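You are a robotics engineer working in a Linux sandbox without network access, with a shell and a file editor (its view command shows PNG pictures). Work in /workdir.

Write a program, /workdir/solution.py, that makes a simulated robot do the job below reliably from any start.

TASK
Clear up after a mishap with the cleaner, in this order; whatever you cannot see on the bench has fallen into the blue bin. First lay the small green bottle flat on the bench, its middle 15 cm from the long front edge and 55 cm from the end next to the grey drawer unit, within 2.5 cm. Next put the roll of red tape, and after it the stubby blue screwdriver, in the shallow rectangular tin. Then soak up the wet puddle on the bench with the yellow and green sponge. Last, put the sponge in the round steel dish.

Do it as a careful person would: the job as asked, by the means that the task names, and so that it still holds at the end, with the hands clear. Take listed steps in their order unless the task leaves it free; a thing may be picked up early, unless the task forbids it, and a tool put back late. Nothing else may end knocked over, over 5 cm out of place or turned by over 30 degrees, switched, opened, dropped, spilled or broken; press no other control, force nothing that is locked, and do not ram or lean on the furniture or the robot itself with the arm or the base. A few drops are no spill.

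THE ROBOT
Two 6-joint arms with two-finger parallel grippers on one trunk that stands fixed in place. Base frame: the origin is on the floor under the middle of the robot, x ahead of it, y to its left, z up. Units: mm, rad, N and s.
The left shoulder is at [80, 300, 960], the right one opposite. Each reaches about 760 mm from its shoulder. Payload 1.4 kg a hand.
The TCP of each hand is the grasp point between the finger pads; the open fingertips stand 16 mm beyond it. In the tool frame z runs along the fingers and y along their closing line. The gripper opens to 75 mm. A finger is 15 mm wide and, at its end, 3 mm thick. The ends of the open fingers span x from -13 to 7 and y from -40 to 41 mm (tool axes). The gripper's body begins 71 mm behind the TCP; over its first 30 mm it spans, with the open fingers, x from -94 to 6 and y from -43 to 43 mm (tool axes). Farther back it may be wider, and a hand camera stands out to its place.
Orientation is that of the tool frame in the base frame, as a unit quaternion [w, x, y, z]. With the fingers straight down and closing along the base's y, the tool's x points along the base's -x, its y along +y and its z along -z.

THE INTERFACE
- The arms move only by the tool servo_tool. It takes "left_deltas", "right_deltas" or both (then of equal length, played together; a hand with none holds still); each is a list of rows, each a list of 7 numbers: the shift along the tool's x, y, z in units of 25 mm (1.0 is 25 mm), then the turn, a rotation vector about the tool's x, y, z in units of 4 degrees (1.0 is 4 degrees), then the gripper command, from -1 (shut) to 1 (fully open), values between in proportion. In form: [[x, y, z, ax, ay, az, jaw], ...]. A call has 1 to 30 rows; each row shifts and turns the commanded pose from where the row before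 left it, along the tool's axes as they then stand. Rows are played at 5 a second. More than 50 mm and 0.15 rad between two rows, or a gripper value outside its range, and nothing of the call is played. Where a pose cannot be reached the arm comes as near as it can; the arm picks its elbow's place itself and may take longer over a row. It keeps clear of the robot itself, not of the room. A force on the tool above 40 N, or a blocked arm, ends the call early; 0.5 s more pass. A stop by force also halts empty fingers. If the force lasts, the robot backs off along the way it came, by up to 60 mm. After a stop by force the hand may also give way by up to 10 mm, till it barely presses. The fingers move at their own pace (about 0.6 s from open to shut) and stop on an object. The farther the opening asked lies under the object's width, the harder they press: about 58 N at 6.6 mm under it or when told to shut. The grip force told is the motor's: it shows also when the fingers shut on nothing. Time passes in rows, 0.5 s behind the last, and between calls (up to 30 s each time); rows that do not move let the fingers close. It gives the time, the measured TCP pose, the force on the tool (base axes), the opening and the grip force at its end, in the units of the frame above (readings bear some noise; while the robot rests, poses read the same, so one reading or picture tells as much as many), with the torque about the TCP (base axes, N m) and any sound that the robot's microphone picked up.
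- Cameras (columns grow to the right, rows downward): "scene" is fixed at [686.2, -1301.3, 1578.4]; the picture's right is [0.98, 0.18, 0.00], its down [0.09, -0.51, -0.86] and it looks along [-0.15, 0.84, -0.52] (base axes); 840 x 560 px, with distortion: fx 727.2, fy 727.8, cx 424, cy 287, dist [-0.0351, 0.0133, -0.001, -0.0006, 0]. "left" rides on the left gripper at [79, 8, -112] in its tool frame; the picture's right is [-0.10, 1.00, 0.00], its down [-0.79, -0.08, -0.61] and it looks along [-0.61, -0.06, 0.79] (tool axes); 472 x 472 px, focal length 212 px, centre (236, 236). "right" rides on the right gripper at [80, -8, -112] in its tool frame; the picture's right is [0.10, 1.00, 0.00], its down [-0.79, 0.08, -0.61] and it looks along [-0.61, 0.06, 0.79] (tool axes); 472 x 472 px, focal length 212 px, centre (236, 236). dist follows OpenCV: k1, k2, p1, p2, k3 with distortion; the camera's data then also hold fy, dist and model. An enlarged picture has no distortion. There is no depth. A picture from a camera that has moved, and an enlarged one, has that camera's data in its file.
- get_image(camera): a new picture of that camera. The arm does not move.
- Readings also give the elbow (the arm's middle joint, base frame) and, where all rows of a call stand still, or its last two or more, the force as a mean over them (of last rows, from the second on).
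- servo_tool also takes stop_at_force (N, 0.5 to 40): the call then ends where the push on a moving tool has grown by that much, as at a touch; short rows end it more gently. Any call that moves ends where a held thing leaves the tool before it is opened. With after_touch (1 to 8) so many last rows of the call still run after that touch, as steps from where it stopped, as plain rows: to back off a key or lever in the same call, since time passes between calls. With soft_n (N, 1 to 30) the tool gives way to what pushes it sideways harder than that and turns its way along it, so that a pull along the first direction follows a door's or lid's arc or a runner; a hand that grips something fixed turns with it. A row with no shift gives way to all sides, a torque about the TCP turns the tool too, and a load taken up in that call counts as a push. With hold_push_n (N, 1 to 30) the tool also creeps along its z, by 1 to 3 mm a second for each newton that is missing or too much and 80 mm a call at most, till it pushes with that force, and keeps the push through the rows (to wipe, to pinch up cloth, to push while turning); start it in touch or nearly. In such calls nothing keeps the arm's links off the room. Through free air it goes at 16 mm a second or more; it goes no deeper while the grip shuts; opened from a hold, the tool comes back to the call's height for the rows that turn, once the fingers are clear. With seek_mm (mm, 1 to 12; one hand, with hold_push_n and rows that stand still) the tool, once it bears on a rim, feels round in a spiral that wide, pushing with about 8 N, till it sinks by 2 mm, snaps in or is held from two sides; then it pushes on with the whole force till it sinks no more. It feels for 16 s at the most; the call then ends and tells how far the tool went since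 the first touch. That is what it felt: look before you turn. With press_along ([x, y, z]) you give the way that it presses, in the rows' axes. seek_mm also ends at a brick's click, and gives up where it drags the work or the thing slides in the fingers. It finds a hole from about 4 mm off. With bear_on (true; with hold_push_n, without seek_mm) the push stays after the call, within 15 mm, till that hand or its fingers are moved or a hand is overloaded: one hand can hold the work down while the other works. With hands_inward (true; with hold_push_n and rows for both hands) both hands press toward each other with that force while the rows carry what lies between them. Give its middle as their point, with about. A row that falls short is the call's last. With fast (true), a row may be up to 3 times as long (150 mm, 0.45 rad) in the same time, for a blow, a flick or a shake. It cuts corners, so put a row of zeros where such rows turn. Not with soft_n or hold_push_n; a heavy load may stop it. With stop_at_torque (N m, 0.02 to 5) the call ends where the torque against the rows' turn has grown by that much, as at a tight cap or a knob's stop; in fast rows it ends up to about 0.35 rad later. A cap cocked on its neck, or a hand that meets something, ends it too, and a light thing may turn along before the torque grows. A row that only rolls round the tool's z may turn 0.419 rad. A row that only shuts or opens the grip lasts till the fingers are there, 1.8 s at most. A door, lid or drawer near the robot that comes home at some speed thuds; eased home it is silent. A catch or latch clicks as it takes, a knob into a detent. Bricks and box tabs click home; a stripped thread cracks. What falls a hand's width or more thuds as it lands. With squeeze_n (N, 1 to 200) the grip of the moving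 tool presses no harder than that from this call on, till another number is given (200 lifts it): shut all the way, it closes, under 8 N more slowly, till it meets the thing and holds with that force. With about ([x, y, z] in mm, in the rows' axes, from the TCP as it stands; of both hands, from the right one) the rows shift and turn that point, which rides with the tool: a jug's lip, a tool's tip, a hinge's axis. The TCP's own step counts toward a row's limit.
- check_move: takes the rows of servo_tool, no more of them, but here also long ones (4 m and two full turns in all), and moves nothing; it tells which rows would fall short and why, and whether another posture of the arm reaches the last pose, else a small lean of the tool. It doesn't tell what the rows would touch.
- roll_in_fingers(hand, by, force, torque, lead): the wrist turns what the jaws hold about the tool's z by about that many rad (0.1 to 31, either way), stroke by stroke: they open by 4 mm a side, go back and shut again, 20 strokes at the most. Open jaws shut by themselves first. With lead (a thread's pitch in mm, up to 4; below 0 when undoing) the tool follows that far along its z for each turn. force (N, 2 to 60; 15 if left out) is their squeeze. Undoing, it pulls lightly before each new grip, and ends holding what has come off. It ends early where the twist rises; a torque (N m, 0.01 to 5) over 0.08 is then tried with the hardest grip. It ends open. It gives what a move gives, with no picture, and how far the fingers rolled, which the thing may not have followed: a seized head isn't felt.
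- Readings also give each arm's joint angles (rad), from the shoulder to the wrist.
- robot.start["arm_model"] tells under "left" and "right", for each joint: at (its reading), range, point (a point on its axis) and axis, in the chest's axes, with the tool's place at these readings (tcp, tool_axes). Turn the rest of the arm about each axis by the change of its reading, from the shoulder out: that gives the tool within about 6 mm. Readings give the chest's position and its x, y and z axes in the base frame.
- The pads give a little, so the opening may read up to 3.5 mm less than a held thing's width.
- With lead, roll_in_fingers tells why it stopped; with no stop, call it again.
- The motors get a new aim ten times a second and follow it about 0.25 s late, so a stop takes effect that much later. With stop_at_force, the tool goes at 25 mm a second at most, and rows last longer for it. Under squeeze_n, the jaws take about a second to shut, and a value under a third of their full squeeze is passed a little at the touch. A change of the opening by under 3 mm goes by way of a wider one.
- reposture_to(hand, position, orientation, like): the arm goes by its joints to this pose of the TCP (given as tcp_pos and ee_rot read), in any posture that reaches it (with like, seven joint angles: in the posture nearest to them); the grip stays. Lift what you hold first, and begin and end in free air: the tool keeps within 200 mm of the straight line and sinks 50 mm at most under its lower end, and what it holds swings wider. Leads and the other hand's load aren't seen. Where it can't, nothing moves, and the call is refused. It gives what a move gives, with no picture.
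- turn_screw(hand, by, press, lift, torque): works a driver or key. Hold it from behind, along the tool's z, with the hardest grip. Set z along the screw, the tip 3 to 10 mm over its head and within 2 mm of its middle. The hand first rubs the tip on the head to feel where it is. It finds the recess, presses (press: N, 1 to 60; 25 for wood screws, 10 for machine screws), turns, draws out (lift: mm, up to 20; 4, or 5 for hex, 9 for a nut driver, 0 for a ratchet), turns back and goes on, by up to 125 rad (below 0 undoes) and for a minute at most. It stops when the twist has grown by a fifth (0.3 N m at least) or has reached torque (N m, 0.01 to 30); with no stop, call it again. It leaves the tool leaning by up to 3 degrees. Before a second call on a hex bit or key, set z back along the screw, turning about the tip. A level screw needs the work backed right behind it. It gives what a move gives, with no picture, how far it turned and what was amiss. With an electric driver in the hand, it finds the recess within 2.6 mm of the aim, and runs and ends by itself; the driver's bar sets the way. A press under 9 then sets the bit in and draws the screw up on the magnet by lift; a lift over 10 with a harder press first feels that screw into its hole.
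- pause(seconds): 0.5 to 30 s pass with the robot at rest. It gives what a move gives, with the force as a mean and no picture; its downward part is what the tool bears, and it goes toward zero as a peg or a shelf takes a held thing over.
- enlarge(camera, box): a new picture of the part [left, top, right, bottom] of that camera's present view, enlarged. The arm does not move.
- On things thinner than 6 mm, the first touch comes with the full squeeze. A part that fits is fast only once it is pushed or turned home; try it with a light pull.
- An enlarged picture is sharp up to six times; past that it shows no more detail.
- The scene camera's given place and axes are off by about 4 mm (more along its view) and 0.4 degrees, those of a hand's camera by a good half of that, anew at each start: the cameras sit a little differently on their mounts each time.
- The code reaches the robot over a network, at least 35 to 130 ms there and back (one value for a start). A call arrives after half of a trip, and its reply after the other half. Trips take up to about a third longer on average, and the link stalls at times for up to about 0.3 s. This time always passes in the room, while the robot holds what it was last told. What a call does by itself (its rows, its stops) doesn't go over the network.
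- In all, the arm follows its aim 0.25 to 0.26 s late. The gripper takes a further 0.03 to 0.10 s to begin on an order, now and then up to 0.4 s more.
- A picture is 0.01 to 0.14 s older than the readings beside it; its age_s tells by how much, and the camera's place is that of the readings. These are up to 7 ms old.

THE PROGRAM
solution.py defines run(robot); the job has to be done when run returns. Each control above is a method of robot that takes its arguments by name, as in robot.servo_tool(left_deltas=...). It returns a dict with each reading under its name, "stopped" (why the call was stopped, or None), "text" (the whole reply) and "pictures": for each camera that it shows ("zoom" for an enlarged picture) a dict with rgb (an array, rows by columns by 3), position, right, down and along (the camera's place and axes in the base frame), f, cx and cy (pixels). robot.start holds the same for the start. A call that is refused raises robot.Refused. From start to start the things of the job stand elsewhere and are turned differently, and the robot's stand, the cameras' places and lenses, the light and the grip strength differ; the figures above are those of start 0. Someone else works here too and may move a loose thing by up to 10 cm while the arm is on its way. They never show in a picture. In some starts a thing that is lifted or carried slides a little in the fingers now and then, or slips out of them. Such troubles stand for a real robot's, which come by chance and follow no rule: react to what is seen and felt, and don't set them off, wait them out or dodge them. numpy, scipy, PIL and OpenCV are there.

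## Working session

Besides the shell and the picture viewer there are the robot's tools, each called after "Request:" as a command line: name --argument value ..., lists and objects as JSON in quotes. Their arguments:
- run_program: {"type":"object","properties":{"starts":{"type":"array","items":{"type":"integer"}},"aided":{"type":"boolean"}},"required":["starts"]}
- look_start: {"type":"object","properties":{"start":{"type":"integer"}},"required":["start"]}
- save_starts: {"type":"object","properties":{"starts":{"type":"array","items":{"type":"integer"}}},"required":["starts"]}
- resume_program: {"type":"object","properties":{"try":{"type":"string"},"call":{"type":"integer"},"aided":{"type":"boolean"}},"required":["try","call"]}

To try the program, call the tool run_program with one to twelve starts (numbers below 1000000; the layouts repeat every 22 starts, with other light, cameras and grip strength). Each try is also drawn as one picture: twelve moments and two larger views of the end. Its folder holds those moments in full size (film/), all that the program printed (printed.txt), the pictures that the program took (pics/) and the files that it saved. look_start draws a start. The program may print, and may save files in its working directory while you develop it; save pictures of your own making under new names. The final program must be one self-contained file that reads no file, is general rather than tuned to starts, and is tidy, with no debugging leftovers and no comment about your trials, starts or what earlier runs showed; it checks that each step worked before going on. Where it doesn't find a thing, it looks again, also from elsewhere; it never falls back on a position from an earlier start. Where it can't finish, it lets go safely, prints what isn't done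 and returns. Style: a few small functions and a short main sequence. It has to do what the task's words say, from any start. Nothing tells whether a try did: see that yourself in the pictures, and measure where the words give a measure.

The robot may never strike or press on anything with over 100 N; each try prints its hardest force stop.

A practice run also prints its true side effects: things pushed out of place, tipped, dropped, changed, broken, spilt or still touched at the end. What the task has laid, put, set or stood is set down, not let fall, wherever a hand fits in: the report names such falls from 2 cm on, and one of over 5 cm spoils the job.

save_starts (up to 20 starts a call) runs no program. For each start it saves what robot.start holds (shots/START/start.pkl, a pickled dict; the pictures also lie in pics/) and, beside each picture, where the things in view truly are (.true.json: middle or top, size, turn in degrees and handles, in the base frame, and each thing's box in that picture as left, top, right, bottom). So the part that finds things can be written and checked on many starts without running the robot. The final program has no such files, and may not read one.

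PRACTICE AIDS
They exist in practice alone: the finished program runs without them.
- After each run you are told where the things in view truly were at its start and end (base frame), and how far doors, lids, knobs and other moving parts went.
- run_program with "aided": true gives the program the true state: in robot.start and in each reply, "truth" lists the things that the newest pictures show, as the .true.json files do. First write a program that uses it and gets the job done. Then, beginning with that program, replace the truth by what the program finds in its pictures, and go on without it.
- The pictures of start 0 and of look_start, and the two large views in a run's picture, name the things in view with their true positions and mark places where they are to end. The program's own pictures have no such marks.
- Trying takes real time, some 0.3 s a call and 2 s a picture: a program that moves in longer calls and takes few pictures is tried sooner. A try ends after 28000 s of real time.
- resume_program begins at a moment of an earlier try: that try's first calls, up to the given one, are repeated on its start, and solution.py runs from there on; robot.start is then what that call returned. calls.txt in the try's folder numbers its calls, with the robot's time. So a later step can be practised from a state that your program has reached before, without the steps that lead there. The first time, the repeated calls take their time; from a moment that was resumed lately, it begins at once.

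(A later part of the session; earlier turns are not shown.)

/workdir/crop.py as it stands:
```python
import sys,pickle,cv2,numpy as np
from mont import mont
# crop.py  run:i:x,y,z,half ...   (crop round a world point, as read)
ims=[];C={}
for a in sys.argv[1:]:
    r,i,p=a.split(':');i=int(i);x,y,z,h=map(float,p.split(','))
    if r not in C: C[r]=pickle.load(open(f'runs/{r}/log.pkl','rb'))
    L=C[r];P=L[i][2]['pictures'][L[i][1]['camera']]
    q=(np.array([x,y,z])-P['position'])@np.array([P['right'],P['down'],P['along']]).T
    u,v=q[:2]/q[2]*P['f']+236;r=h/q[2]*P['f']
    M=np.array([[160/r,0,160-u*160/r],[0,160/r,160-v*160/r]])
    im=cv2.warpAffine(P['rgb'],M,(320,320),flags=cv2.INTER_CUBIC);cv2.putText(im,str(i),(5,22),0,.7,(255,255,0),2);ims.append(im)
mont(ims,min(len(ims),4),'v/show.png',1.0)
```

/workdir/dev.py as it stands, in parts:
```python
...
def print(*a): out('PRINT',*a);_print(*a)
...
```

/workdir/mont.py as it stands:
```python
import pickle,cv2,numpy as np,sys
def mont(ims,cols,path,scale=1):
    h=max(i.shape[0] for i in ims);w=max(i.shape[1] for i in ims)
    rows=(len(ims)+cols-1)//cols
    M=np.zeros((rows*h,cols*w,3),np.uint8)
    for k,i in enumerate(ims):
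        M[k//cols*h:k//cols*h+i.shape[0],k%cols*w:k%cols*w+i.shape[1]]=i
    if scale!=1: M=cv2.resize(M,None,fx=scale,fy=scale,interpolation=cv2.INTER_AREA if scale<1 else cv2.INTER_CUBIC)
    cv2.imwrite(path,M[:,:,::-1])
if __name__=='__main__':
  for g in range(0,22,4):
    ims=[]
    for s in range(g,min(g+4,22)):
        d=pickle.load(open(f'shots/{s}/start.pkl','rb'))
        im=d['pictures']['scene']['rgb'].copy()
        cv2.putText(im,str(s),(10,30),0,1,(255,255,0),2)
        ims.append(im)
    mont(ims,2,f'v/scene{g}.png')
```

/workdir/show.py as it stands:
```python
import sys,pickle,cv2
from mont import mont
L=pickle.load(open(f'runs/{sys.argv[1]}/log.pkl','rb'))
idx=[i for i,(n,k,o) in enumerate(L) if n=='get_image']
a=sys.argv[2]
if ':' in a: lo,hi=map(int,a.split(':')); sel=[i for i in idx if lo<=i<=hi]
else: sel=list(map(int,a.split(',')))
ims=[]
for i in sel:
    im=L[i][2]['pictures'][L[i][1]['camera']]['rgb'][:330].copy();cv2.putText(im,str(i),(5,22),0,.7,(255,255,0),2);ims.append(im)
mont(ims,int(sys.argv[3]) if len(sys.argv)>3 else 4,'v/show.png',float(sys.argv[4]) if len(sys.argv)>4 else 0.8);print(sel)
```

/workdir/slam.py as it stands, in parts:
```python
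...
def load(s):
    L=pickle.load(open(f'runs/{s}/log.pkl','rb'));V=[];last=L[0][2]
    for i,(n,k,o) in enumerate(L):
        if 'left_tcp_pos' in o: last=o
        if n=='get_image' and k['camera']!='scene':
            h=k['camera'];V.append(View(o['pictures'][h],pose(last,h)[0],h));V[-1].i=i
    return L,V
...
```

```bash
cd /workdir && export OMP_NUM_THREADS=1 && python3 show.py 013_start7 50,52,55,59,64,119,122,128 2>&1 | tail -1; grep -n "look" runs/013_start7/dev.txt | sed -n 5,22p | cut -c1-120
```

```text
KeyError: 'camera'
39: 35 look l [ 0.6 -3.8 -2.3 -1.9  0.5  2.5] 192 120
51: 47 look l [ 0.9 -3.8  0.1 -0.2  1.3  2.8] 603 120
55: 50 look r [ 0.2 -2.  -1.6 -0.7  0.5  1.7] 827 120
63: 53 look r [ 1.   0.1 -1.1 -0.1 -0.4  1.4] 36 0
66: 55 look r [ 0.5  0.1 -0.9  0.1 -0.4  1.4] 8 0
71: 59 look r [ 0.4 -2.3 -2.  -0.5  0.6  1.7] 913 120
79: 62 look r [ 1.4 -0.4 -1.7 -0.  -0.3  1.4] 46 0
82: 64 look r [ 0.9 -0.4 -1.5  0.2 -0.3  1.4] 7 0
91: 71 look r [ 1.2 -3.4 -5.7 -2.   0.   1.5] 602 120
96: 76 look r [-0.7 -1.8 -6.3 -1.9  0.1  1.8] 349 120
105: 85 look r [ 0.4  0.2 -4.8 -1.4  0.2  1.9] 798 120
109: 87 look r [-0.5  0.7 -1.9 -0.8  0.4  1.9] 798 120
116: 90 look r [ 2.1 -1.4 -1.6 -1.1 -0.1  1.5] 279 120
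120: 93 look r [ 1.4 -1.6 -1.5 -1.  -0.1  1.5] 6 0
128:100 look r [-0.2 -0.1 -1.1  0.1  0.5  2. ] 797 120
132:102 look r [-3.  -1.6 -1.7  0.4  0.7  1.7] 658 120
134:104 look r [-2.7 -1.4 -1.1  0.4  0.7  1.7] 338 120
148:117 look r [-1.  -0.8  0.2  0.3  0.4  1.9] 963 120
```

```bash
cd /workdir && export OMP_NUM_THREADS=1 && python3 show.py 013_start7 50:64 4 0.8 2>&1 | tail -1; cp v/show.png v/a.png;  python3 show.py 013_start7 119:163 4 0.8 2>&1 | tail -1
```

```text
[50, 53, 55, 59, 62, 64]
[119, 122, 128, 133, 136, 142, 149, 151, 153, 163]
```

View /workdir/v/a.png

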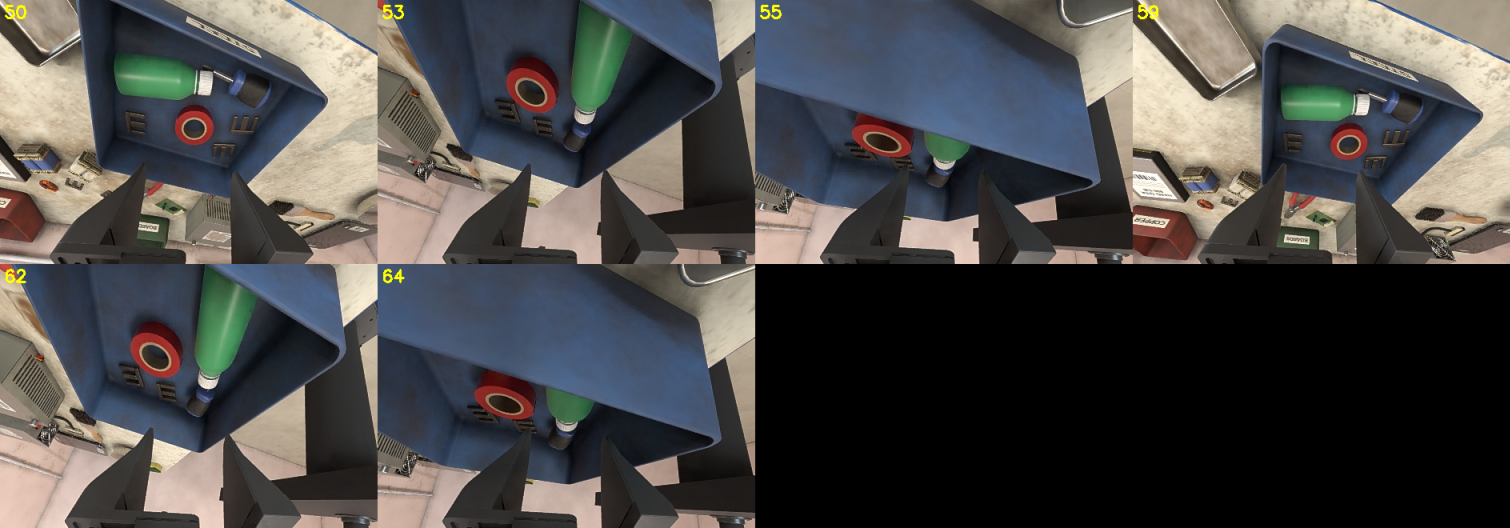

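View /workdir/v/show.png

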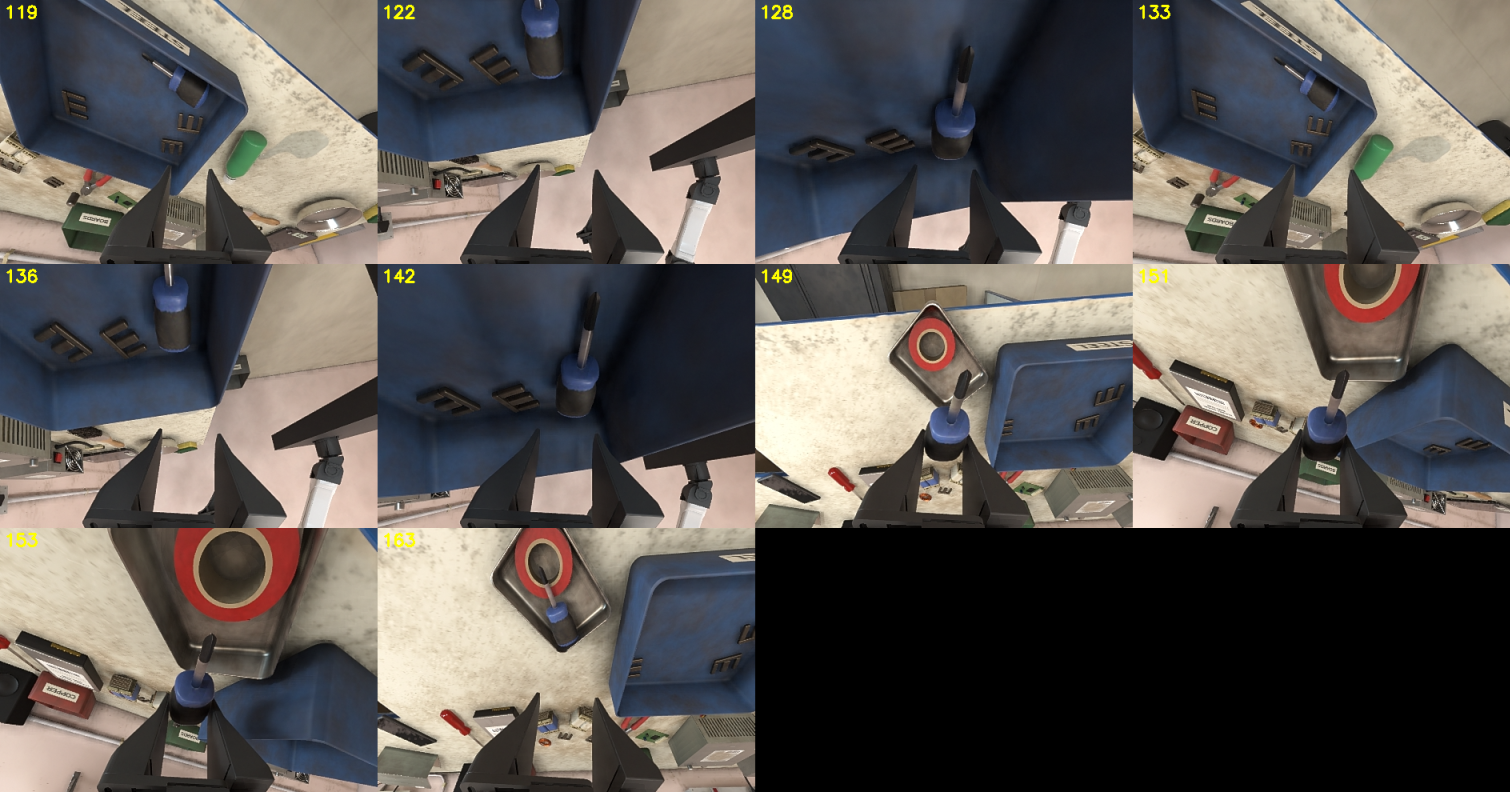

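```bash
cd /workdir && export OMP_NUM_THREADS=1 && awk '/PLAN screwdriver/{c++} c>=2' runs/013_start16/dev.txt | awk '/PLAN sponge/{exit} {print}' | sed 's/  */ /g' | cut -c1-130; python3 - <<'E'
import pickle,numpy as np
L=pickle.load(open('/workdir/runs/013_start7/log.pkl','rb'))
for i,(n,k,o) in enumerate(L):
    if n=='get_image' and i<165:
        rgb=o['pictures'][k['camera']]['rgb'].astype(float);p=rgb[:200].reshape(-1,3)
        lo,hi=np.percentile(p.min(1),[80,97]);b=np.median(p[(p.min(1)>=lo)&(p.min(1)<=hi)],0)
        print(i,k['camera'][0],b.astype(int),rgb[400:440,200:270].mean((0,1)).round().astype(int),end=' | ')
E
```

```text
124 PLAN screwdriver 48.3 (2, 0, 16.5) 180 35 [ 464. -166. 764. 266. 18.] [ 594. -560. 762. 144. -12.] loc [-35. 17.] 350
125 jaws r [ 464. -168. 942.] [19. 3. -6.] d [0. 0. 0.] F [ 0. 0. -0.] o 46.5 sp 1
126 move r [ 467. -174. 899.] [82. 37. 9.] d [ 2. -2. -1.] F [9. 1. 0.] o 46.5 sp 3
127 look r [ 1.6 -3.1 -1.7 -1. 0.3 0.5] 5 0
127 confirm screwdriver 0.50 [ 462. -158.] 270 err [2. 8.] 1 z780 tilt 0 
128 move r [ 477. -167. 826.] [84. 36. 15.] d [ 0. 1. -1.] F [-5. -1. 0.] o 46.5 sp 4
129 look r [ 1.7 -3.1 -1.5 -1. 0.3 0.6] 0 0
129 confirm screwdriver 0.39 LOW [ 457. -150.] 274 err [-3. 16.] 4 z780 tilt 0 
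130 move r [ 468. -165. 809.] [88. 34. 18.] d [-2. -1. 0.] F [-7. -1. 1.] o 46.5 sp 1
131 move r [ 464. -165. 788.] [88. 35. 18.] d [ 2. -0. 2.] F [ 4. -0. 3.] o 46.4 sp 18
132 trim r [ 464. -165. 788.] [88. 35. 18.] d [ 2. -0. 2.] F [ 5. -0. 3.] o 46.4 sp 17
133 jaws r [ 463. -165. 786.] [88. 35. 18.] d [0. 0. 0.] F [ 2. -1. 2.] o 35.1 sp 19
134 move r [ 462. -165. 815.] [88. 34. 18.] d [-2. 0. -6.] F [ 0. 0. -2.] o 35.1 sp 4
135 move r [ 466. -167. 899.] [91. 37. 11.] d [ 2. -2. -1.] F [11. 0. -1.] o 35.1 sp -2
137 move r [ 508. -498. 938.] [-24. -5. -14.] d [ 1. 3. -2.] F [-12. 6. -5.] o 35.1 sp 4
138 look r [ 2.4 1.1 -1.7 -0.5 0.6 0.4] 996 120
138 spot tin 0.27 [ 567. -527.] 152 err [ 5. -3.] -1 z776 tilt 0 
138 PLACE screwdriver 25.6 (2, 0, 16.5) 180 35 [ 590. -559. 762. 142. -12.] loc [-35. 17.] 350
139 move r [ 586. -551. 898.] [-35. -29. -20.] d [ 0. 3. -2.] F [-8. 3. -3.] o 35.1 sp -1
140 look r [ 2.8 -1.3 -3.1 -0.2 0.5 -0.1] 533 120
141 move r [ 587. -556. 848.] [-34. -30. -21.] d [ 1. -1. 4.] F [ 5. -1. -0.] o 35.1 sp 14
142 trim r [ 587. -555. 843.] [-34. -30. -21.] d [ 1. -1. -1.] F [ 4. -2. 0.] o 35.1 sp 16
143 look r [ 3.1 -0.9 -3.8 -0.2 0.6 -0.1] 271 120
143 confirm tin 0.32 [ 570. -528.] 154 err [ 8. -4.] 0 z776 tilt 0 
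144 move r [ 582. -540. 825.] [-33. -29. -21.] d [-2. 2. -4.] F [13. -4. -1.] o 35.1 sp 29
145 trim r [ 586. -544. 830.] [-33. -29. -22.] d [ 1. -2. 1.] F [-0. 0. -3.] o 35.1 sp 28
146 trim r [ 583. -540. 828.] [-32. -29. -22.] d [-2. 2. -1.] F [-1. 0. -1.] o 35.1 sp 30
147 trim r [ 587. -544. 832.] [-33. -30. -22.] d [ 2. -2. 3.] F [-10. 3. -2.] o 35.1 sp 29
148 trim r [ 583. -540. 830.] [-33. -29. -22.] d [-2. 2. 0.] F [-4. 0. -2.] o 35.1 sp 30
149 move r [ 586. -545. 805.] [-33. -30. -22.] d [ 2. -3. 5.] F [ 4. -1. 2.] o 35.1 sp 34
150 trim r [ 587. -542. 805.] [-33. -29. -22.] d [3. 0. 5.] F [-2. 0. 3.] o 35.1 sp 34
151 trim r [ 587. -544. 804.] [-33. -30. -22.] d [ 2. -2. 4.] F [-5. 1. 3.] o 35.1 sp 34
152 trim r [ 587. -542. 804.] [-33. -30. -22.] d [3. 0. 4.] F [ 1. -0. 4.] o 35.1 sp 34
153 trim r [ 587. -545. 804.] [-33. -30. -22.] d [ 2. -3. 4.] F [ 2. -0. 6.] o 34.6 sp 34
154 move r [ 592. -553. 803.] [-32. -29. -23.] d [2. 5. 3.] F [-6. 4. 6.] o 34.6 sp 26
155 move r [ 592. -558. 784.] [-33. -30. -23.] d [ 3. -1. 3.] F [-3. 3. 6.] o 34.0 sp 27
156 jaws r [ 591. -559. 782.] [-33. -30. -23.] d [0. 0. 0.] F [-3. 3. 6.] o 47.0 sp 28
157 move r [ 581. -558. 793.] [-32. -28. -19.] d [-10. 1. -24.] F [-6. 3. -2.] o 46.9 sp 22
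158 move r [ 590. -558. 899.] [-33. -30. -23.] d [-1. 1. -1.] F [-2. 0. -3.] o 46.9 sp 5
159 move r [ 501. -516. 940.] [-26. -8. -14.] d [ 1. -2. 0.] F [ 7. -4. 1.] o 46.9 sp 6
160 look r [ 2.5 0.3 -2.1 -0.5 0.7 0.3] 1017 120
160 spot screwdriver 0.29 LOW [ 600. -577.] 119 err [ 14. -22.] -18 z798 tilt 38 forms 0.29 0.26
160 spot screwdriver 0.29 LOW [ 600. -577.] 118 err [ 14. -22.] -18 z798 tilt 38 forms 0.29 0.26
160 spot tin 0.44 [ 568. -532.] 152 err [ 9. -6.] 1 z776 tilt 0 
160 spot tape 0.74 [ 551. -521.] 337 err [ 9. -5.] 0 z773 tilt 0 
161 move r [ 412. -430. 985.] [-20. -2. -7.] d [-1. -2. 5.] F [ 5. -2. 1.] o 46.9 sp -5
162 move l [467. 467. 935.] [23. 3. -7.] d [-2. -1. -5.] F [-8. -4. -3.] o 74.7 sp 23
163 look l [-0.2 -4.4 -1.2 -1.9 4. -2.2] 732 120
163 spot sponge 0.86 [469. 468.] 214 err [-0. 5.] 1 z776 tilt None forms 0.86 0.43
3 r [173 164 145] [52 50 50] | 5 r [250 238 212] [46 43 41] | 7 r [199 189 171] [37 32 30] | 10 l [151 151 139] [28 26 25] | 12 l [166 166 153] [31 31 31] | 14 l [158 159 146] [33 34 34] | 16 l [176 176 163] [30 28 28] | 19 l [123 121 109] [26 25 23] | 25 l [152 153 141] [30 29 27] | 33 l [151 149 140] [27 27 27] | 35 l [151 151 139] [26 27 27] | 47 l [150 150 138] [31 31 32] | 50 r [227 215 190] [46 43 42] | 53 r [144 138 119] [46 46 45] | 55 r [ 93 108 138] [50 50 50] | 59 r [235 222 196] [47 45 43] | 62 r [165 157 136] [53 53 52] | 64 r [ 92 101 129] [45 46 45] | 71 r [216 202 178] [34 32 31] | 76 r [218 205 179] [35 33 31] | 85 r [199 188 166] [46 45 44] | 87 r [229 216 190] [46 44 42] | 90 r [166 149 128] [57 57 56] | 93 r [73 80 96] [54 54 54] | 100 r [245 233 209] [42 38 36] | 102 r [189 180 162] [31 27 25] | 104 r [211 201 182] [35 31 28] | 105 r [212 203 183] [35 31 28] | 117 r [242 230 205] [40 36 34] | 119 r [215 203 179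] [47 45 44] | 122 r [181 162 147] [37 37 36] | 128 r [57 66 81] [37 38 38] | 133 r [213 201 177] [49 47 46] | 136 r [183 164 147] [41 40 40] | 142 r [50 59 75] [36 37 37] | 149 r [254 243 217] [44 40 38] | 151 r [228 216 191] [36 36 35] | 153 r [216 204 180] [34 33 32] | 163 r [243 232 208] [38 34 32] | 
```

```bash
cd /workdir && export OMP_NUM_THREADS=1 && python3 show.py 013_start16 127:160 3 1.0 2>&1 | tail -1; ls runs/013_start16/film
```

```text
[127, 129, 138, 140, 143, 160]
00_0s.png
01_32s.png
02_54s.png
03_75s.png
04_98s.png
05_118s.png
06_150s.png
07_181s.png
08_216s.png
09_255s.png
10_318s.png
11_356s.png
```

View /workdir/v/show.png

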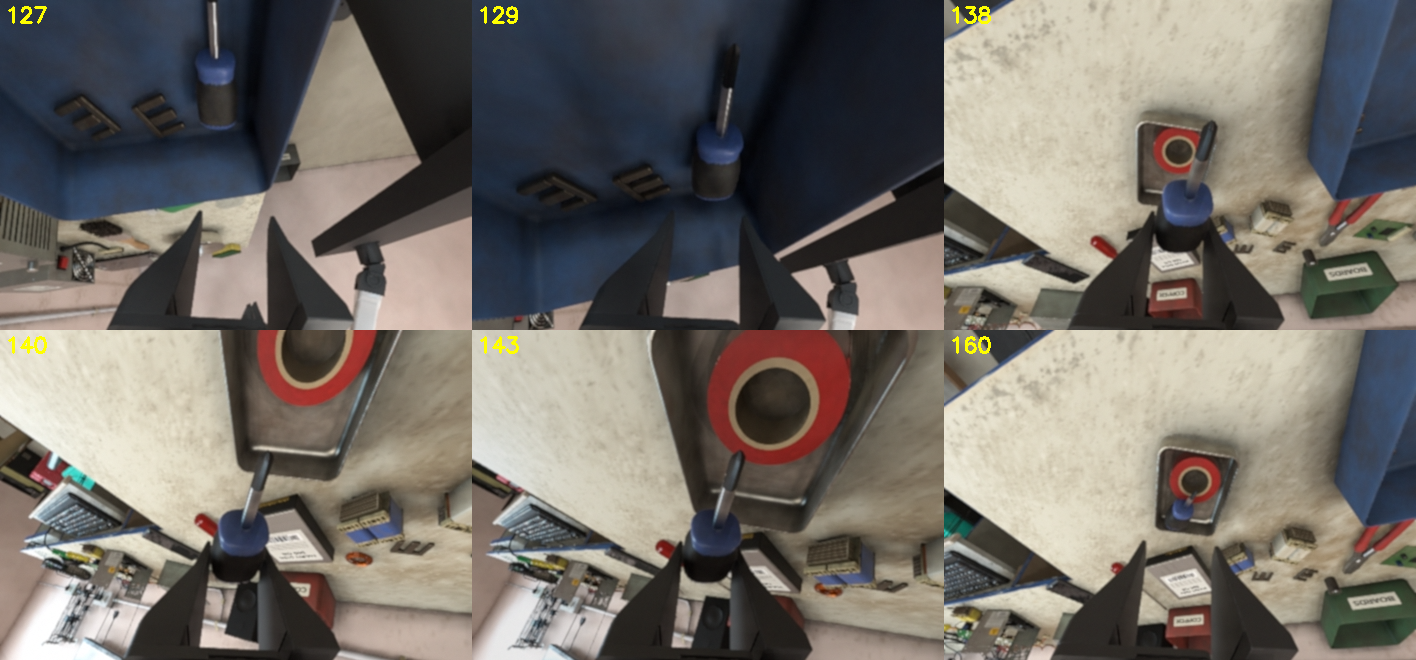

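```bash
cd /workdir && export OMP_NUM_THREADS=1 && python3 crop.py 013_start16:160:568,-535,780,80 013_start7:163:495,-385,780,80 013_start9:$(grep "spot screwdriver" runs/013_start9/dev.txt | tail -1 | awk '{print $1}'):$(python3 - <<'E'
import pickle
L=pickle.load(open('/workdir/runs/013_start9/log.pkl','rb'))
T={}
for n,k,o in L:
    for t in o.get('truth') or []: T[t['name']]=t
c=T['cleaner tin']['centre'];print('%d,%d,780,80'%(c[0],c[1]))
E
) ; python3 - <<'E'
import pickle
for r in ('013_start16','013_start7','013_start9','013_start0','013_start22'):
    L=pickle.load(open(f'/workdir/runs/{r}/log.pkl','rb'))
    T={}
    for n,k,o in L:
        for t in o.get('truth') or []: T[t['name']]=t
    print(r,{k:v for k,v in T['stubby screwdriver'].items() if k not in('box','name','corners')}, T['insulating tape']['centre'],T['cleaner tin']['centre'],T['cleaner tin']['yaw'])
print(T['cleaner tin']); print(T['insulating tape']);print(T['screw dish']);print(T['sponge'])
E
```

```text
013_start16 {'centre': [568.0, -539.0, 798.0], 'size': [95.0, 36.0, 33.0], 'yaw': 137.0, 'tilt': 38, 'foot_top_z': [754.0, 842.0], 'handles': [[584.0, -554.0, 784.0]]} [542.0, -516.0, 773.0] [559.0, -526.0, 776.0] 151.0
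013_start7 {'centre': [514.0, -389.0, 787.0], 'size': [95.0, 36.0, 33.0], 'yaw': -165.0, 'tilt': 26, 'foot_top_z': [755.0, 820.0], 'handles': [[539.0, -382.0, 781.0]]} [469.0, -399.0, 773.0] [498.0, -390.0, 776.0] 38.0
013_start9 {'centre': [468.0, -534.0, 787.0], 'size': [95.0, 36.0, 33.0], 'yaw': -27.0, 'tilt': 13, 'foot_top_z': [760.0, 814.0], 'handles': [[446.0, -523.0, 781.0]]} [498.0, -570.0, 773.0] [476.0, -548.0, 776.0] -67.0
013_start0 {'centre': [622.0, -497.0, 788.0], 'size': [95.0, 36.0, 33.0], 'yaw': 108.0, 'tilt': 14, 'foot_top_z': [760.0, 815.0], 'handles': [[630.0, -521.0, 781.0]]} [604.0, -458.0, 773.0] [615.0, -485.0, 776.0] -93.0
013_start22 {'centre': [631.0, -500.0, 780.0], 'size': [95.0, 36.0, 33.0], 'yaw': 81.0, 'tilt': 0, 'foot_top_z': [764.0, 797.0], 'handles': [[627.0, -526.0, 780.0]]} [603.0, -458.0, 773.0] [612.0, -488.0, 776.0] -93.0
{'name': 'cleaner tin', 'centre': [612.0, -488.0, 776.0], 'size': [125.0, 92.0, 32.0], 'yaw': -93.0, 'tilt': 0, 'foot_top_z': [760.0, 792.0]}
{'name': 'insulating tape', 'centre': [603.0, -458.0, 773.0], 'size': [62.0, 62.0, 19.0], 'yaw': -138.0, 'tilt': 0, 'foot_top_z': [764.0, 783.0]}
{'name': 'screw dish', 'centre': [616.0, 317.0, 781.0], 'size': [150.0, 146.0, 42.0], 'yaw': -5.0, 'tilt': 0, 'foot_top_z': [760.0, 802.0]}
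{'name': 'sponge', 'centre': [618.0, 320.0, 806.0], 'corners': [[664.0, 305.0, 787.0], [665.0, 335.0, 826.0], [572.0, 336.0, 825.0], [571.0, 306.0, 788.0]], 'top_z': 839.0}
```

View /workdir/v/show.png

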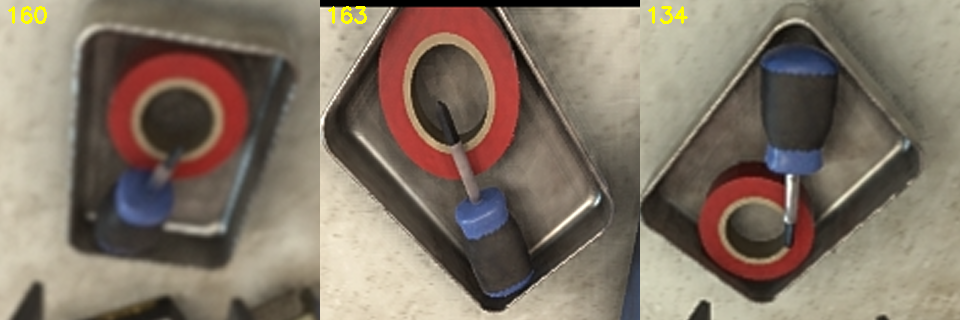

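```bash
cd /workdir && export OMP_NUM_THREADS=1 && awk '/PLAN tape/{c++} c>=1' runs/013_start16/dev.txt | awk '/PLAN screwdriver/{exit} {print}' | grep -v "look" | sed 's/  */ /g; s/array//g' | cut -c1-125 | sed -n 8,60p; python3 - <<'E'
import pickle,numpy as np
for r in ('013_start16','013_start7','013_start9','013_start0','013_start22'):
    L=pickle.load(open(f'/workdir/runs/{r}/log.pkl','rb'))
    T={};last=None;print(r,end=' ')
    for i,(n,k,o) in enumerate(L):
        for t in o.get('truth') or []: T[t['name']]=t
        if 'insulating tape' in T and 'cleaner tin' in T:
            d=np.subtract(T['insulating tape']['centre'],T['cleaner tin']['centre']);a=np.radians(T['cleaner tin']['yaw'])
            l=(round(d[0]*np.cos(a)+d[1]*np.sin(a)),round(-d[0]*np.sin(a)+d[1]*np.cos(a)),int(d[2]))
            if abs(l[0])<60 and abs(l[1])<45 and l[2]<20 and l!=last: print(i,l,end=' ');last=l
    print()
E
```

```text
 94 trim r [ 524. -209. 807.] [ 60. 17. -10.] d [-0. -0. -0.] F [0. 1. 1.] o 31.8 sp 72
 95 move r [ 524. -208. 784.] [ 60. 17. -10.] d [-0. 1. 1.] F [-0. -2. 1.] o 31.8 sp 77
 96 jaws r [ 523. -208. 782.] [ 60. 17. -10.] d [0. 0. 0.] F [-0. 0. 3.] o 15.7 sp 78
 97 move r [ 524. -207. 816.] [ 60. 17. -10.] d [ 1. 1. -1.] F [ 5. 0. -2.] o 15.7 sp 70
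 98 move r [ 520. -210. 897.] [ 59. 17. -10.] d [-2. -2. -3.] F [ 1. 1. -3.] o 15.7 sp 47
 99 move r [ 506. -509. 943.] [-25. -6. -15.] d [4. 2. 3.] F [-12. 5. -4.] o 15.7 sp 3
100 spot tin 0.20 LOW [ 562. -524.] 68 err [-4. 18.] 90 z776 tilt 0 
100 spot tin 0.21 LOW [ 571. -545.] 160 err [ 5. -3.] 1 z776 tilt 0 
100 PLACE tape 9.0 (0, 24, 9.5) 0 20 [ 548. -524. 762. 340. 0.] loc [ 28. -11.] 180
101 move r [ 552. -500. 899.] [-20. -7. -19.] d [-1. 1. -1.] F [-12. 5. -3.] o 15.6 sp 2
103 move r [ 555. -502. 844.] [-20. -7. -18.] d [ 2. -1. 3.] F [ 2. -1. 1.] o 15.6 sp 14
104 trim r [ 553. -501. 837.] [-20. -6. -17.] d [-1. 0. -4.] F [-2. 0. 0.] o 15.6 sp 16
105 trim r [ 553. -500. 838.] [-20. -6. -18.] d [-0. 1. -3.] F [ 5. -2. -2.] o 15.6 sp 16
106 trim r [ 555. -503. 844.] [-20. -7. -18.] d [ 2. -2. 3.] F [ 9. -3. 0.] o 15.6 sp 16
107 trim r [ 554. -500. 843.] [-20. -6. -18.] d [1. 1. 2.] F [ 4. -1. 0.] o 15.6 sp 16
108 confirm tin 0.28 [ 572. -547.] 157 err [ 6. -5.] -2 z776 tilt 0 
109 held [(0.49, ([3.7, 1.6])), (0.53, ([8.5, 0.4])), (0.46, ([12.1, -0.3]))]
110 move r [ 552. -510. 826.] [-23. -8. -18.] d [-0. -0. 0.] F [-6. 3. 1.] o 15.6 sp 21
111 move r [ 552. -510. 797.] [-23. -8. -18.] d [-0. 0. 0.] F [-3. 1. 2.] o 15.6 sp 26
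112 move r [ 547. -496. 795.] [-23. -8. -18.] d [ 1. -1. -2.] F [ 3. -2. -1.] o 15.6 sp 37
113 move r [ 547. -494. 781.] [-23. -8. -18.] d [1. 1. 3.] F [-0. -1. 2.] o 15.6 sp 39
114 trim r [ 547. -496. 781.] [-23. -8. -18.] d [ 1. -1. 3.] F [0. 0. 4.] o 15.6 sp 39
115 trim r [ 547. -494. 781.] [-23. -8. -18.] d [1. 1. 3.] F [-4. 1. 4.] o 15.6 sp 39
116 trim r [ 547. -496. 781.] [-23. -8. -18.] d [ 1. -1. 3.] F [ 3. -1. 4.] o 15.6 sp 39
117 trim r [ 547. -494. 780.] [-23. -8. -18.] d [1. 0. 2.] F [-9. 4. 6.] o 15.6 sp 39
118 jaws r [ 547. -495. 782.] [-23. -8. -18.] d [0. 0. 0.] F [ 0. -0. -0.] o 31.6 sp 39
119 move r [ 544. -493. 802.] [-23. -7. -17.] d [ -3. 3. -15.] F [ 6. -3. -3.] o 31.6 sp 35
120 move r [ 547. -496. 903.] [-23. -8. -19.] d [-0. -0. 3.] F [ 2. -0. -2.] o 31.6 sp 11
121 move r [ 504. -504. 942.] [-25. -7. -14.] d [-1. 0. 2.] F [11. -6. 4.] o 31.6 sp 5
122 spot tape 0.72 [ 549. -512.] 337 err [ 9. -5.] 0 z773 tilt 0 
122 spot tin 0.39 [ 570. -529.] 154 err [ 8. -5.] 0 z776 tilt 0 
123 move r [ 465. -166. 941.] [19. 3. -6.] d [ 1. -1. 1.] F [-10. -3. -4.] o 31.6 sp 1
124 spot screwdriver 0.59 [ 464. -166.] 266 err [4. 0.] -2 z780 tilt 0 forms 0.59 0.45
124 spot blue bin 0.60 [ 526. -231.] 90 err [ 6. -1.] 0 z802 tilt 0 
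013_start16 111 (26, -6, 14) 112 (29, -7, 11) 113 (27, -5, -2) 116 (28, -5, -2) 117 (27, -6, -2) 118 (27, -5, -3) 149 (26, -5, -3) 152 (26, -5, -2) 154 (19, -2, 1) 155 (20, -1, -3) 156 (21, -1, -3) 157 (20, -1, -3) 
013_start7 107 (-20, 6, 14) 108 (-29, 12, 13) 109 (-28, 12, -2) 110 (-26, 9, -2) 111 (-26, 9, -3) 113 (-27, 9, -3) 155 (-28, 10, -3) 156 (-29, 10, -3) 157 (-28, 10, -3) 158 (-28, 9, -2) 159 (-28, 11, -3) 
013_start9 90 (23, 1, 11) 91 (20, -1, 6) 92 (22, 2, 11) 93 (21, 0, 9) 94 (28, 9, 10) 95 (28, 11, -2) 96 (28, 10, -2) 97 (28, 11, -3) 127 (28, 12, -3) 128 (28, 11, -3) 129 (28, 10, -2) 130 (29, 12, -3) 
013_start0 109 (-22, -1, 14) 110 (-23, -3, 9) 111 (-23, -5, 5) 112 (-22, 0, 14) 113 (-23, -4, 9) 114 (-29, -13, 14) 115 (-28, -13, 12) 116 (-29, -11, 0) 118 (-28, -10, -3) 150 (-27, -8, -2) 154 (-23, -7, 3) 155 (-21, -6, 4) 156 (-21, -5, 7) 158 (-27, -11, -3) 181 (-26, -11, -3) 183 (-27, -11, -3) 184 (-27, -12, -3) 185 (-26, -12, -3) 
013_start22 126 (-21, -4, 14) 127 (-22, -3, 8) 128 (-21, -3, 13) 129 (-21, -3, 9) 130 (-29, -13, 9) 131 (-29, -11, -1) 132 (-28, -12, -1) 133 (-28, -13, -3) 180 (-29, -12, -3) 181 (-29, -13, -3) 182 (-28, -13, -3) 183 (-29, -13, -2) 184 (-30, -13, -1) 185 (-29, -13, -3) 202 (-29, -14, -3) 204 (-30, -13, -3) 206 (-29, -11, -3) 
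```

```bash
cd /workdir && sed -n 1,200p runs/013_start22/dev.txt | awk '/PLAN sponge/{c++} c>=1' | awk '/PLAN bottle/{exit} {print}' | sed 's/  */ /g; s/array//g' | cut -c1-125 | head -64; grep -n "sponge" runs/013_start22/dev.txt | tail -14 | sed 's/  */ /g' | cut -c1-130
```

```text
 20 PLAN sponge 108.6 (15, 0, 16) 180 35 [658. 115. 760. 94. 18.] [520. 512. 760. 195. 0.] 
 21 jaws l [530. 156. 938.] [-17. -5. -16.] d [0. 0. 0.] F [-2. 0. -0.] o 75.3 sp -0
 22 move l [654. 132. 905.] [-93. -36. -24.] d [-1. -1. 5.] F [-12. 0. -1.] o 75.3 sp -1
 23 look l [-3.8 1.3 4.9 -0.4 -2.2 -1.8] 659 120
 23 confirm sponge 0.90 [659. 115.] 94 err [1. 2.] -0 z776 tilt None 
 24 move l [643. 131. 818.] [-92. -35. -18.] d [-0. -1. -2.] F [-11. 2. 1.] o 75.3 sp 0
 25 trim l [644. 134. 822.] [-92. -35. -18.] d [1. 1. 2.] F [-5. 0. -1.] o 75.3 sp -0
 26 trim l [643. 132. 821.] [-92. -35. -18.] d [-0. -1. -0.] F [ 7. -2. 1.] o 75.3 sp -1
 27 look l [-2.7 3.8 3.8 -0.6 -2.4 -1.4] 159 120
 27 confirm sponge 0.89 [658. 117.] 95 err [-0. 4.] 1 z776 tilt None 
 28 move l [649. 132. 802.] [-91. -34. -19.] d [ 1. -1. -1.] F [ 3. -1. 2.] o 75.3 sp 0
 29 move l [653. 135. 788.] [-91. -35. -20.] d [-2. 1. 8.] F [-11. 2. 5.] o 75.3 sp 2
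 30 jaws l [660. 133. 790.] [-92. -35. -21.] d [0. 0. 0.] F [-8. 2. 2.] o 33.4 sp -0
 31 move l [654. 134. 808.] [-92. -35. -21.] d [ -6. 1. -16.] F [-5. 0. -1.] o 25.7 sp 2
 32 move l [658. 134. 901.] [-93. -37. -26.] d [-2. 2. 1.] F [11. -2. 0.] o 25.7 sp 2
 32 PLACE sponge 3.3 (15, 0, 16) 180 35 [520. 512. 760. 195. 0.] 
 33 move l [509. 513. 903.] [ 14. 7. -33.] d [7. 5. 3.] F [ 1. 0. -1.] o 25.7 sp 77
 34 look l [-1.5 -0.5 3.7 0.2 -1.9 -2. ] 466 120
 35 move l [505. 507. 842.] [ 15. 9. -33.] d [2. 0. 2.] F [-4. -1. 2.] o 25.7 sp 108
 36 trim l [502. 507. 838.] [ 15. 9. -33.] d [-1. -0. -2.] F [1. 1. 2.] o 25.7 sp 111
 37 look l [-0.6 -1.1 4.5 0.2 -2. -2.1] 278 120
 38 move l [503. 508. 826.] [ 15. 9. -33.] d [0. 0. 1.] F [4. 1. 1.] o 25.7 sp 115
 39 move l [505. 508. 802.] [ 15. 9. -35.] d [2. 1. 5.] F [3. 1. 2.] o 25.7 sp 121
 40 trim l [506. 506. 800.] [ 15. 9. -35.] d [ 4. -2. 4.] F [-3. -1. 4.] o 25.7 sp 122
 41 trim l [505. 508. 799.] [ 15. 9. -34.] d [2. 1. 3.] F [0. 0. 4.] o 25.7 sp 122
 42 trim l [505. 508. 798.] [ 15. 9. -35.] d [2. 1. 2.] F [ 0. -1. 5.] o 25.7 sp 123
 43 move l [509. 510. 791.] [ 15. 9. -36.] d [ 7. 3. 14.] F [-2. -2. 10.] o 25.8 sp 123
 43 PRINT Trying again, because something is under the left hand.
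 45 move l [502. 508. 804.] [ 15. 9. -33.] d [ -7. -2. -23.] F [ 1. 0. -1.] o 25.7 sp 118
 46 move l [505. 510. 894.] [ 15. 9. -34.] d [-4. 0. -6.] F [-3. -2. -2.] o 25.7 sp 96
 46 PLACE sponge 3.3 (15, 0, 16) 180 35 [520. 512. 760. 195. 0.] 
 47 move l [504. 507. 900.] [ 15. 9. -34.] d [ 1. -1. 0.] F [-1. 0. -2.] o 25.7 sp 93
 48 look l [-2.3 1.1 3.4 0.3 -1.9 -1.7] 479 120
 49 move l [503. 507. 840.] [ 15. 9. -33.] d [ 0. -0. -0.] F [0. 0. 1.] o 25.7 sp 110
 50 look l [-2. 1.5 4.4 0.3 -1.9 -1.7] 305 120
 51 move l [502. 508. 825.] [ 15. 9. -33.] d [-1. 0. 0.] F [-2. -2. 2.] o 25.7 sp 115
 52 move l [505. 507. 802.] [ 15. 9. -34.] d [ 3. -0. 6.] F [-2. -1. 4.] o 25.7 sp 122
 53 trim l [505. 509. 799.] [ 15. 9. -35.] d [3. 2. 3.] F [-2. -2. 5.] o 25.7 sp 122
 54 move l [511. 508. 792.] [ 14. 9. -36.] d [ 8. 1. 14.] F [-3. -2. 10.] o 25.7 sp 123
 55 jaws l [507. 509. 777.] [ 15. 10. -34.] d [0. 0. 0.] F [-1. -1. 4.] o 74.7 sp 123
 56 move l [501. 505. 802.] [ 15. 9. -33.] d [ -6. -4. -10.] F [-2. -0. -4.] o 74.7 sp 119
 57 move l [506. 510. 900.] [ 15. 10. -35.] d [-1. 1. -0.] F [ 1. -0. -3.] o 74.7 sp 95
 58 move l [504. 505. 936.] [ 25. 7. -17.] d [-1. 0. -4.] F [ 4. 3. -0.] o 74.7 sp 8
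 59 look l [-0.8 1.8 1.1 -0.4 -2.2 -1.6] 672 120
 59 spot sponge 0.69 [527. 537.] 222 err [1. 0.] -0 z793 tilt None forms 0.39 0.69
 60 move l [417. 428. 985.] [ 20. 3. -10.] d [ 5. -0. 5.] F [6. 3. 2.] o 74.7 sp -3
 61 move r [ 537. -189. 943.] [ 13. 4. -16.] d [ 0. -2. 3.] F [1. 1. 0.] o 74.9 sp 1
 62 look r [-0.6 1.3 0. 1. -0.5 -2. ] 823 120
 62 spot bottle 0.81 [ 536. -226.] 105 err [2. 3.] 1 z786 tilt 90 
 62 spot blue bin 0.56 [ 572. -177.] 90 err [2. 3.] 0 z802 tilt 0 
 62 spot tape 0.86 [ 592. -166.] 0 err [1. 2.] 0 z773 tilt 0 
 62 spot screwdriver 0.47 [ 511. -113.] 268 err [1. 3.] -2 z780 tilt 0 forms 0.47 0.45
22: 20 spot sponge 0.80 [658. 115.] 94 err [-0. 2.] -0 z776 tilt None forms 0.80 0.41
23: 20 PLAN sponge 108.6 (15, 0, 16) 180 35 [658. 115. 760. 94. 18.] [520. 512. 760. 195. 0.] 
27: 23 confirm sponge 0.90 [659. 115.] 94 err [1. 2.] -0 z776 tilt None 
32: 27 confirm sponge 0.89 [658. 117.] 95 err [-0. 4.] 1 z776 tilt None 
38: 32 PLACE sponge 3.3 (15, 0, 16) 180 35 [520. 512. 760. 195. 0.] 
53: 46 PLACE sponge 3.3 (15, 0, 16) 180 35 [520. 512. 760. 195. 0.] 
67: 59 spot sponge 0.69 [527. 537.] 222 err [1. 0.] -0 z793 tilt None forms 0.39 0.69
263:213 spot sponge 0.67 [527. 537.] 222 err [1. 0.] -0 z793 tilt None forms 0.38 0.67
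264:213 PLAN sponge 1.0 (0, 0, 36) 180 25 [527. 537. 760. 222. 0.] [512. 109. 760. 190. 0.] 
268:216 confirm sponge 0.86 [526. 537.] 222 err [0. 0.] -0 z793 tilt None 
273:220 confirm sponge 0.81 [525. 536.] 222 err [-1. -1.] -0 z793 tilt None 
280:226 PLACE sponge 1.0 (0, 0, 36) 180 25 [512. 109. 760. 190. 0.] 
305:248 PLACE sponge 0.9 (0, 0, 36) 180 25 [615. 318. 772. 180. 0.] loc [0. 0.] 180
321:262 spot sponge 0.71 [622. 321.] 178 err [4. 1.] -1 z806 tilt None forms 0.37 0.71
```

```bash
cd /workdir && cat > intin.py <<'E'
import pickle,sys,numpy as np
from scipy.spatial.transform import Rotation as R
for r in sys.argv[1:]:
    L=pickle.load(open(f'/workdir/runs/{r}/log.pkl','rb'))
    T={};last=None;print(r)
    for i,(n,k,o) in enumerate(L):
        for t in o.get('truth') or []: T[t['name']]=t
        if all(x in T for x in('insulating tape','cleaner tin','stubby screwdriver')) and n=='servo_tool' and 'right_deltas' in k:
            tin=T['cleaner tin'];a=np.radians(tin['yaw'])
            def loc(p):
                d=np.subtract(p,tin['centre']);return (round(d[0]*np.cos(a)+d[1]*np.sin(a)),round(-d[0]*np.sin(a)+d[1]*np.cos(a)),int(p[2]))
            s=T['stubby screwdriver'];h=np.array(s['handles'][0]);c=np.array(s['centre'])
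            rise=np.degrees(np.arctan2(c[2]-h[2],np.linalg.norm((c-h)[:2])))
            l=loc(h)
            if abs(l[0])<70 and abs(l[1])<50 and l[2]<830 and np.linalg.norm(np.subtract(o['right_tcp_pos'],h))<40:
                print(i,'handle',l,'yaw %d rise %d'%((s['yaw']-tin['yaw'])%360,rise),'tape',loc(T['insulating tape']['centre']),T['insulating tape']['tilt'],'tin',[int(x) for x in tin['centre']],int(tin['yaw']),tin['tilt'],'o',o['right_opening'],'Fz',o['right_ft_force'][2])
E
python3 intin.py 013_start16 013_start0 013_start9 013_start7
```

```text
013_start16
144 handle (-17, 6, 819) yaw 346 rise 0 tape (27, -5, 773) 0 tin [562, -524, 776] 153 0 o 35.1 Fz -0.7
145 handle (-23, 5, 825) yaw 346 rise -2 tape (27, -5, 773) 0 tin [562, -524, 776] 153 0 o 35.1 Fz -3.1
146 handle (-19, 6, 822) yaw 346 rise 0 tape (27, -5, 773) 0 tin [562, -524, 776] 153 0 o 35.1 Fz -1.4
147 handle (-25, 4, 827) yaw 346 rise -2 tape (27, -5, 773) 0 tin [562, -524, 776] 153 0 o 35.1 Fz -1.8
148 handle (-18, 5, 825) yaw 346 rise -2 tape (27, -5, 773) 0 tin [562, -524, 776] 153 0 o 35.1 Fz -1.5
149 handle (-24, 5, 801) yaw 346 rise -2 tape (26, -5, 773) 0 tin [562, -524, 776] 153 0 o 35.1 Fz 1.5
150 handle (-24, 5, 801) yaw 346 rise -2 tape (26, -5, 773) 0 tin [562, -524, 776] 153 0 o 35.1 Fz 3.1
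151 handle (-24, 5, 801) yaw 346 rise -2 tape (26, -5, 773) 0 tin [562, -524, 776] 153 0 o 35.1 Fz 3.0
152 handle (-25, 4, 801) yaw 346 rise -2 tape (26, -5, 774) 0 tin [562, -524, 776] 153 0 o 35.1 Fz 4.4
153 handle (-25, 5, 800) yaw 346 rise 0 tape (26, -5, 774) 0 tin [562, -524, 776] 153 0 o 34.6 Fz 5.8
154 handle (-34, 9, 800) yaw 347 rise 0 tape (19, -2, 777) 7 tin [562, -524, 776] 153 0 o 34.6 Fz 5.8
155 handle (-36, 12, 784) yaw 346 rise 32 tape (20, -1, 773) 0 tin [562, -525, 776] 153 0 o 34.0 Fz 5.6
156 handle (-35, 12, 784) yaw 346 rise 32 tape (21, -1, 773) 0 tin [563, -525, 776] 153 0 o 47.0 Fz 5.8
157 handle (-35, 12, 784) yaw 346 rise 32 tape (20, -1, 773) 0 tin [559, -526, 776] 151 0 o 46.9 Fz -2.0
013_start0
148 handle (24, 10, 819) yaw 199 rise 2 tape (-28, -10, 773) 0 tin [602, -479, 776] -99 0 o 34.3 Fz -0.7
149 handle (21, 12, 799) yaw 200 rise 2 tape (-28, -10, 773) 0 tin [602, -479, 776] -99 0 o 34.3 Fz 0.9
150 handle (23, 15, 799) yaw 200 rise 0 tape (-27, -8, 774) 0 tin [602, -479, 776] -99 0 o 34.3 Fz 1.8
151 handle (23, 15, 799) yaw 200 rise 0 tape (-27, -8, 774) 0 tin [602, -479, 776] -99 0 o 34.3 Fz 3.0
152 handle (23, 15, 799) yaw 200 rise 0 tape (-27, -8, 774) 0 tin [602, -479, 776] -99 0 o 34.3 Fz 4.3
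153 handle (23, 15, 799) yaw 200 rise 0 tape (-27, -8, 774) 0 tin [602, -479, 776] -99 0 o 34.3 Fz 3.4
154 handle (27, 20, 796) yaw 204 rise 6 tape (-23, -7, 779) 12 tin [602, -479, 776] -99 0 o 34.0 Fz 4.5
155 handle (30, 21, 795) yaw 204 rise 8 tape (-21, -6, 780) 13 tin [603, -479, 776] -99 0 o 33.5 Fz 4.1
156 handle (34, 21, 793) yaw 202 rise 13 tape (-21, -5, 783) 19 tin [608, -483, 776] -96 0 o 33.4 Fz 8.1
157 handle (34, 21, 793) yaw 202 rise 11 tape (-21, -5, 783) 20 tin [608, -483, 776] -96 0 o 33.7 Fz 7.1
158 handle (34, 7, 792) yaw 201 rise 15 tape (-27, -11, 773) 0 tin [608, -483, 776] -96 0 o 33.7 Fz -2.3
170 handle (22, 6, 817) yaw 204 rise 15 tape (-27, -11, 773) 0 tin [608, -483, 776] -96 0 o 33.7 Fz -2.5
171 handle (23, 7, 821) yaw 204 rise 15 tape (-27, -11, 773) 0 tin [608, -483, 776] -96 0 o 33.7 Fz -2.4
172 handle (23, 9, 825) yaw 204 rise 15 tape (-27, -11, 773) 0 tin [608, -483, 776] -96 0 o 33.7 Fz -2.2
173 handle (23, 10, 825) yaw 204 rise 15 tape (-27, -11, 773) 0 tin [608, -483, 776] -96 0 o 33.7 Fz 0.1
174 handle (23, 8, 825) yaw 204 rise 15 tape (-27, -11, 773) 0 tin [608, -483, 776] -96 0 o 33.7 Fz -0.1
175 handle (23, 6, 795) yaw 204 rise 16 tape (-27, -11, 773) 0 tin [608, -483, 776] -96 0 o 33.7 Fz 0.1
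176 handle (24, 10, 796) yaw 204 rise 15 tape (-27, -11, 773) 0 tin [608, -483, 776] -96 0 o 33.7 Fz -0.5
177 handle (23, 7, 793) yaw 204 rise 16 tape (-27, -11, 773) 0 tin [608, -483, 776] -96 0 o 33.7 Fz 0.9
178 handle (23, 8, 794) yaw 204 rise 13 tape (-27, -11, 773) 0 tin [608, -483, 776] -96 0 o 33.7 Fz -2.4
179 handle (35, 22, 797) yaw 204 rise 13 tape (-27, -11, 773) 0 tin [608, -483, 776] -96 0 o 33.7 Fz 1.3
180 handle (35, 20, 781) yaw 203 rise 15 tape (-27, -11, 773) 0 tin [611, -484, 776] -95 0 o 33.7 Fz 0.5
181 handle (35, 20, 781) yaw 203 rise 15 tape (-26, -11, 773) 0 tin [611, -484, 776] -95 0 o 33.7 Fz 3.2
182 handle (35, 20, 781) yaw 203 rise 15 tape (-26, -11, 773) 0 tin [611, -484, 776] -95 0 o 33.7 Fz 2.6
183 handle (34, 20, 781) yaw 203 rise 15 tape (-27, -11, 773) 0 tin [611, -485, 776] -95 0 o 33.7 Fz 4.9
184 handle (35, 19, 781) yaw 201 rise 15 tape (-27, -12, 773) 0 tin [615, -486, 776] -93 0 o 47.5 Fz 4.1
185 handle (35, 17, 781) yaw 201 rise 15 tape (-26, -12, 773) 0 tin [615, -485, 776] -93 0 o 47.9 Fz -2.2
013_start9
123 handle (-26, -8, 821) yaw 38 rise 2 tape (28, 11, 773) 0 tin [484, -552, 776] -69 0 o 33.6 Fz -1.0
124 handle (-27, -10, 797) yaw 39 rise 0 tape (28, 11, 773) 0 tin [484, -552, 776] -69 0 o 33.6 Fz 2.9
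125 handle (-27, -10, 796) yaw 39 rise 2 tape (28, 11, 773) 0 tin [484, -552, 776] -69 0 o 33.6 Fz 3.8
126 handle (-28, -9, 796) yaw 38 rise 2 tape (28, 11, 773) 0 tin [484, -552, 776] -69 0 o 33.6 Fz 5.1
127 handle (-29, -11, 790) yaw 39 rise 4 tape (28, 12, 773) 0 tin [484, -552, 776] -69 0 o 33.6 Fz 1.0
128 handle (-37, -19, 792) yaw 38 rise 2 tape (28, 11, 773) 0 tin [484, -552, 776] -68 0 o 33.6 Fz 0.8
129 handle (-36, -20, 784) yaw 40 rise 11 tape (28, 10, 774) 1 tin [484, -552, 776] -68 0 o 33.6 Fz 4.6
130 handle (-35, -18, 781) yaw 41 rise 13 tape (29, 12, 773) 0 tin [479, -549, 776] -68 0 o 47.5 Fz 3.6
131 handle (-35, -18, 781) yaw 40 rise 13 tape (29, 12, 773) 0 tin [476, -548, 776] -67 0 o 47.6 Fz -3.2
013_start7
154 handle (26, -7, 819) yaw 156 rise 0 tape (-27, 9, 773) 0 tin [490, -385, 776] 39 0 o 34.0 Fz -2.5
155 handle (27, -11, 794) yaw 156 rise 0 tape (-28, 10, 773) 0 tin [490, -385, 776] 39 0 o 34.0 Fz 2.3
156 handle (28, -8, 792) yaw 156 rise 0 tape (-29, 10, 773) 0 tin [488, -386, 776] 39 0 o 34.0 Fz 0.3
157 handle (38, -19, 793) yaw 156 rise 0 tape (-28, 10, 773) 0 tin [488, -386, 776] 39 0 o 34.0 Fz 0.7
158 handle (38, -22, 784) yaw 156 rise 10 tape (-28, 9, 774) 0 tin [495, -387, 776] 40 0 o 34.5 Fz 4.6
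159 handle (37, -19, 781) yaw 157 rise 13 tape (-28, 11, 773) 0 tin [498, -390, 776] 38 0 o 46.7 Fz 2.7
160 handle (37, -19, 781) yaw 157 rise 13 tape (-28, 11, 773) 0 tin [498, -390, 776] 38 0 o 46.7 Fz -3.1
```

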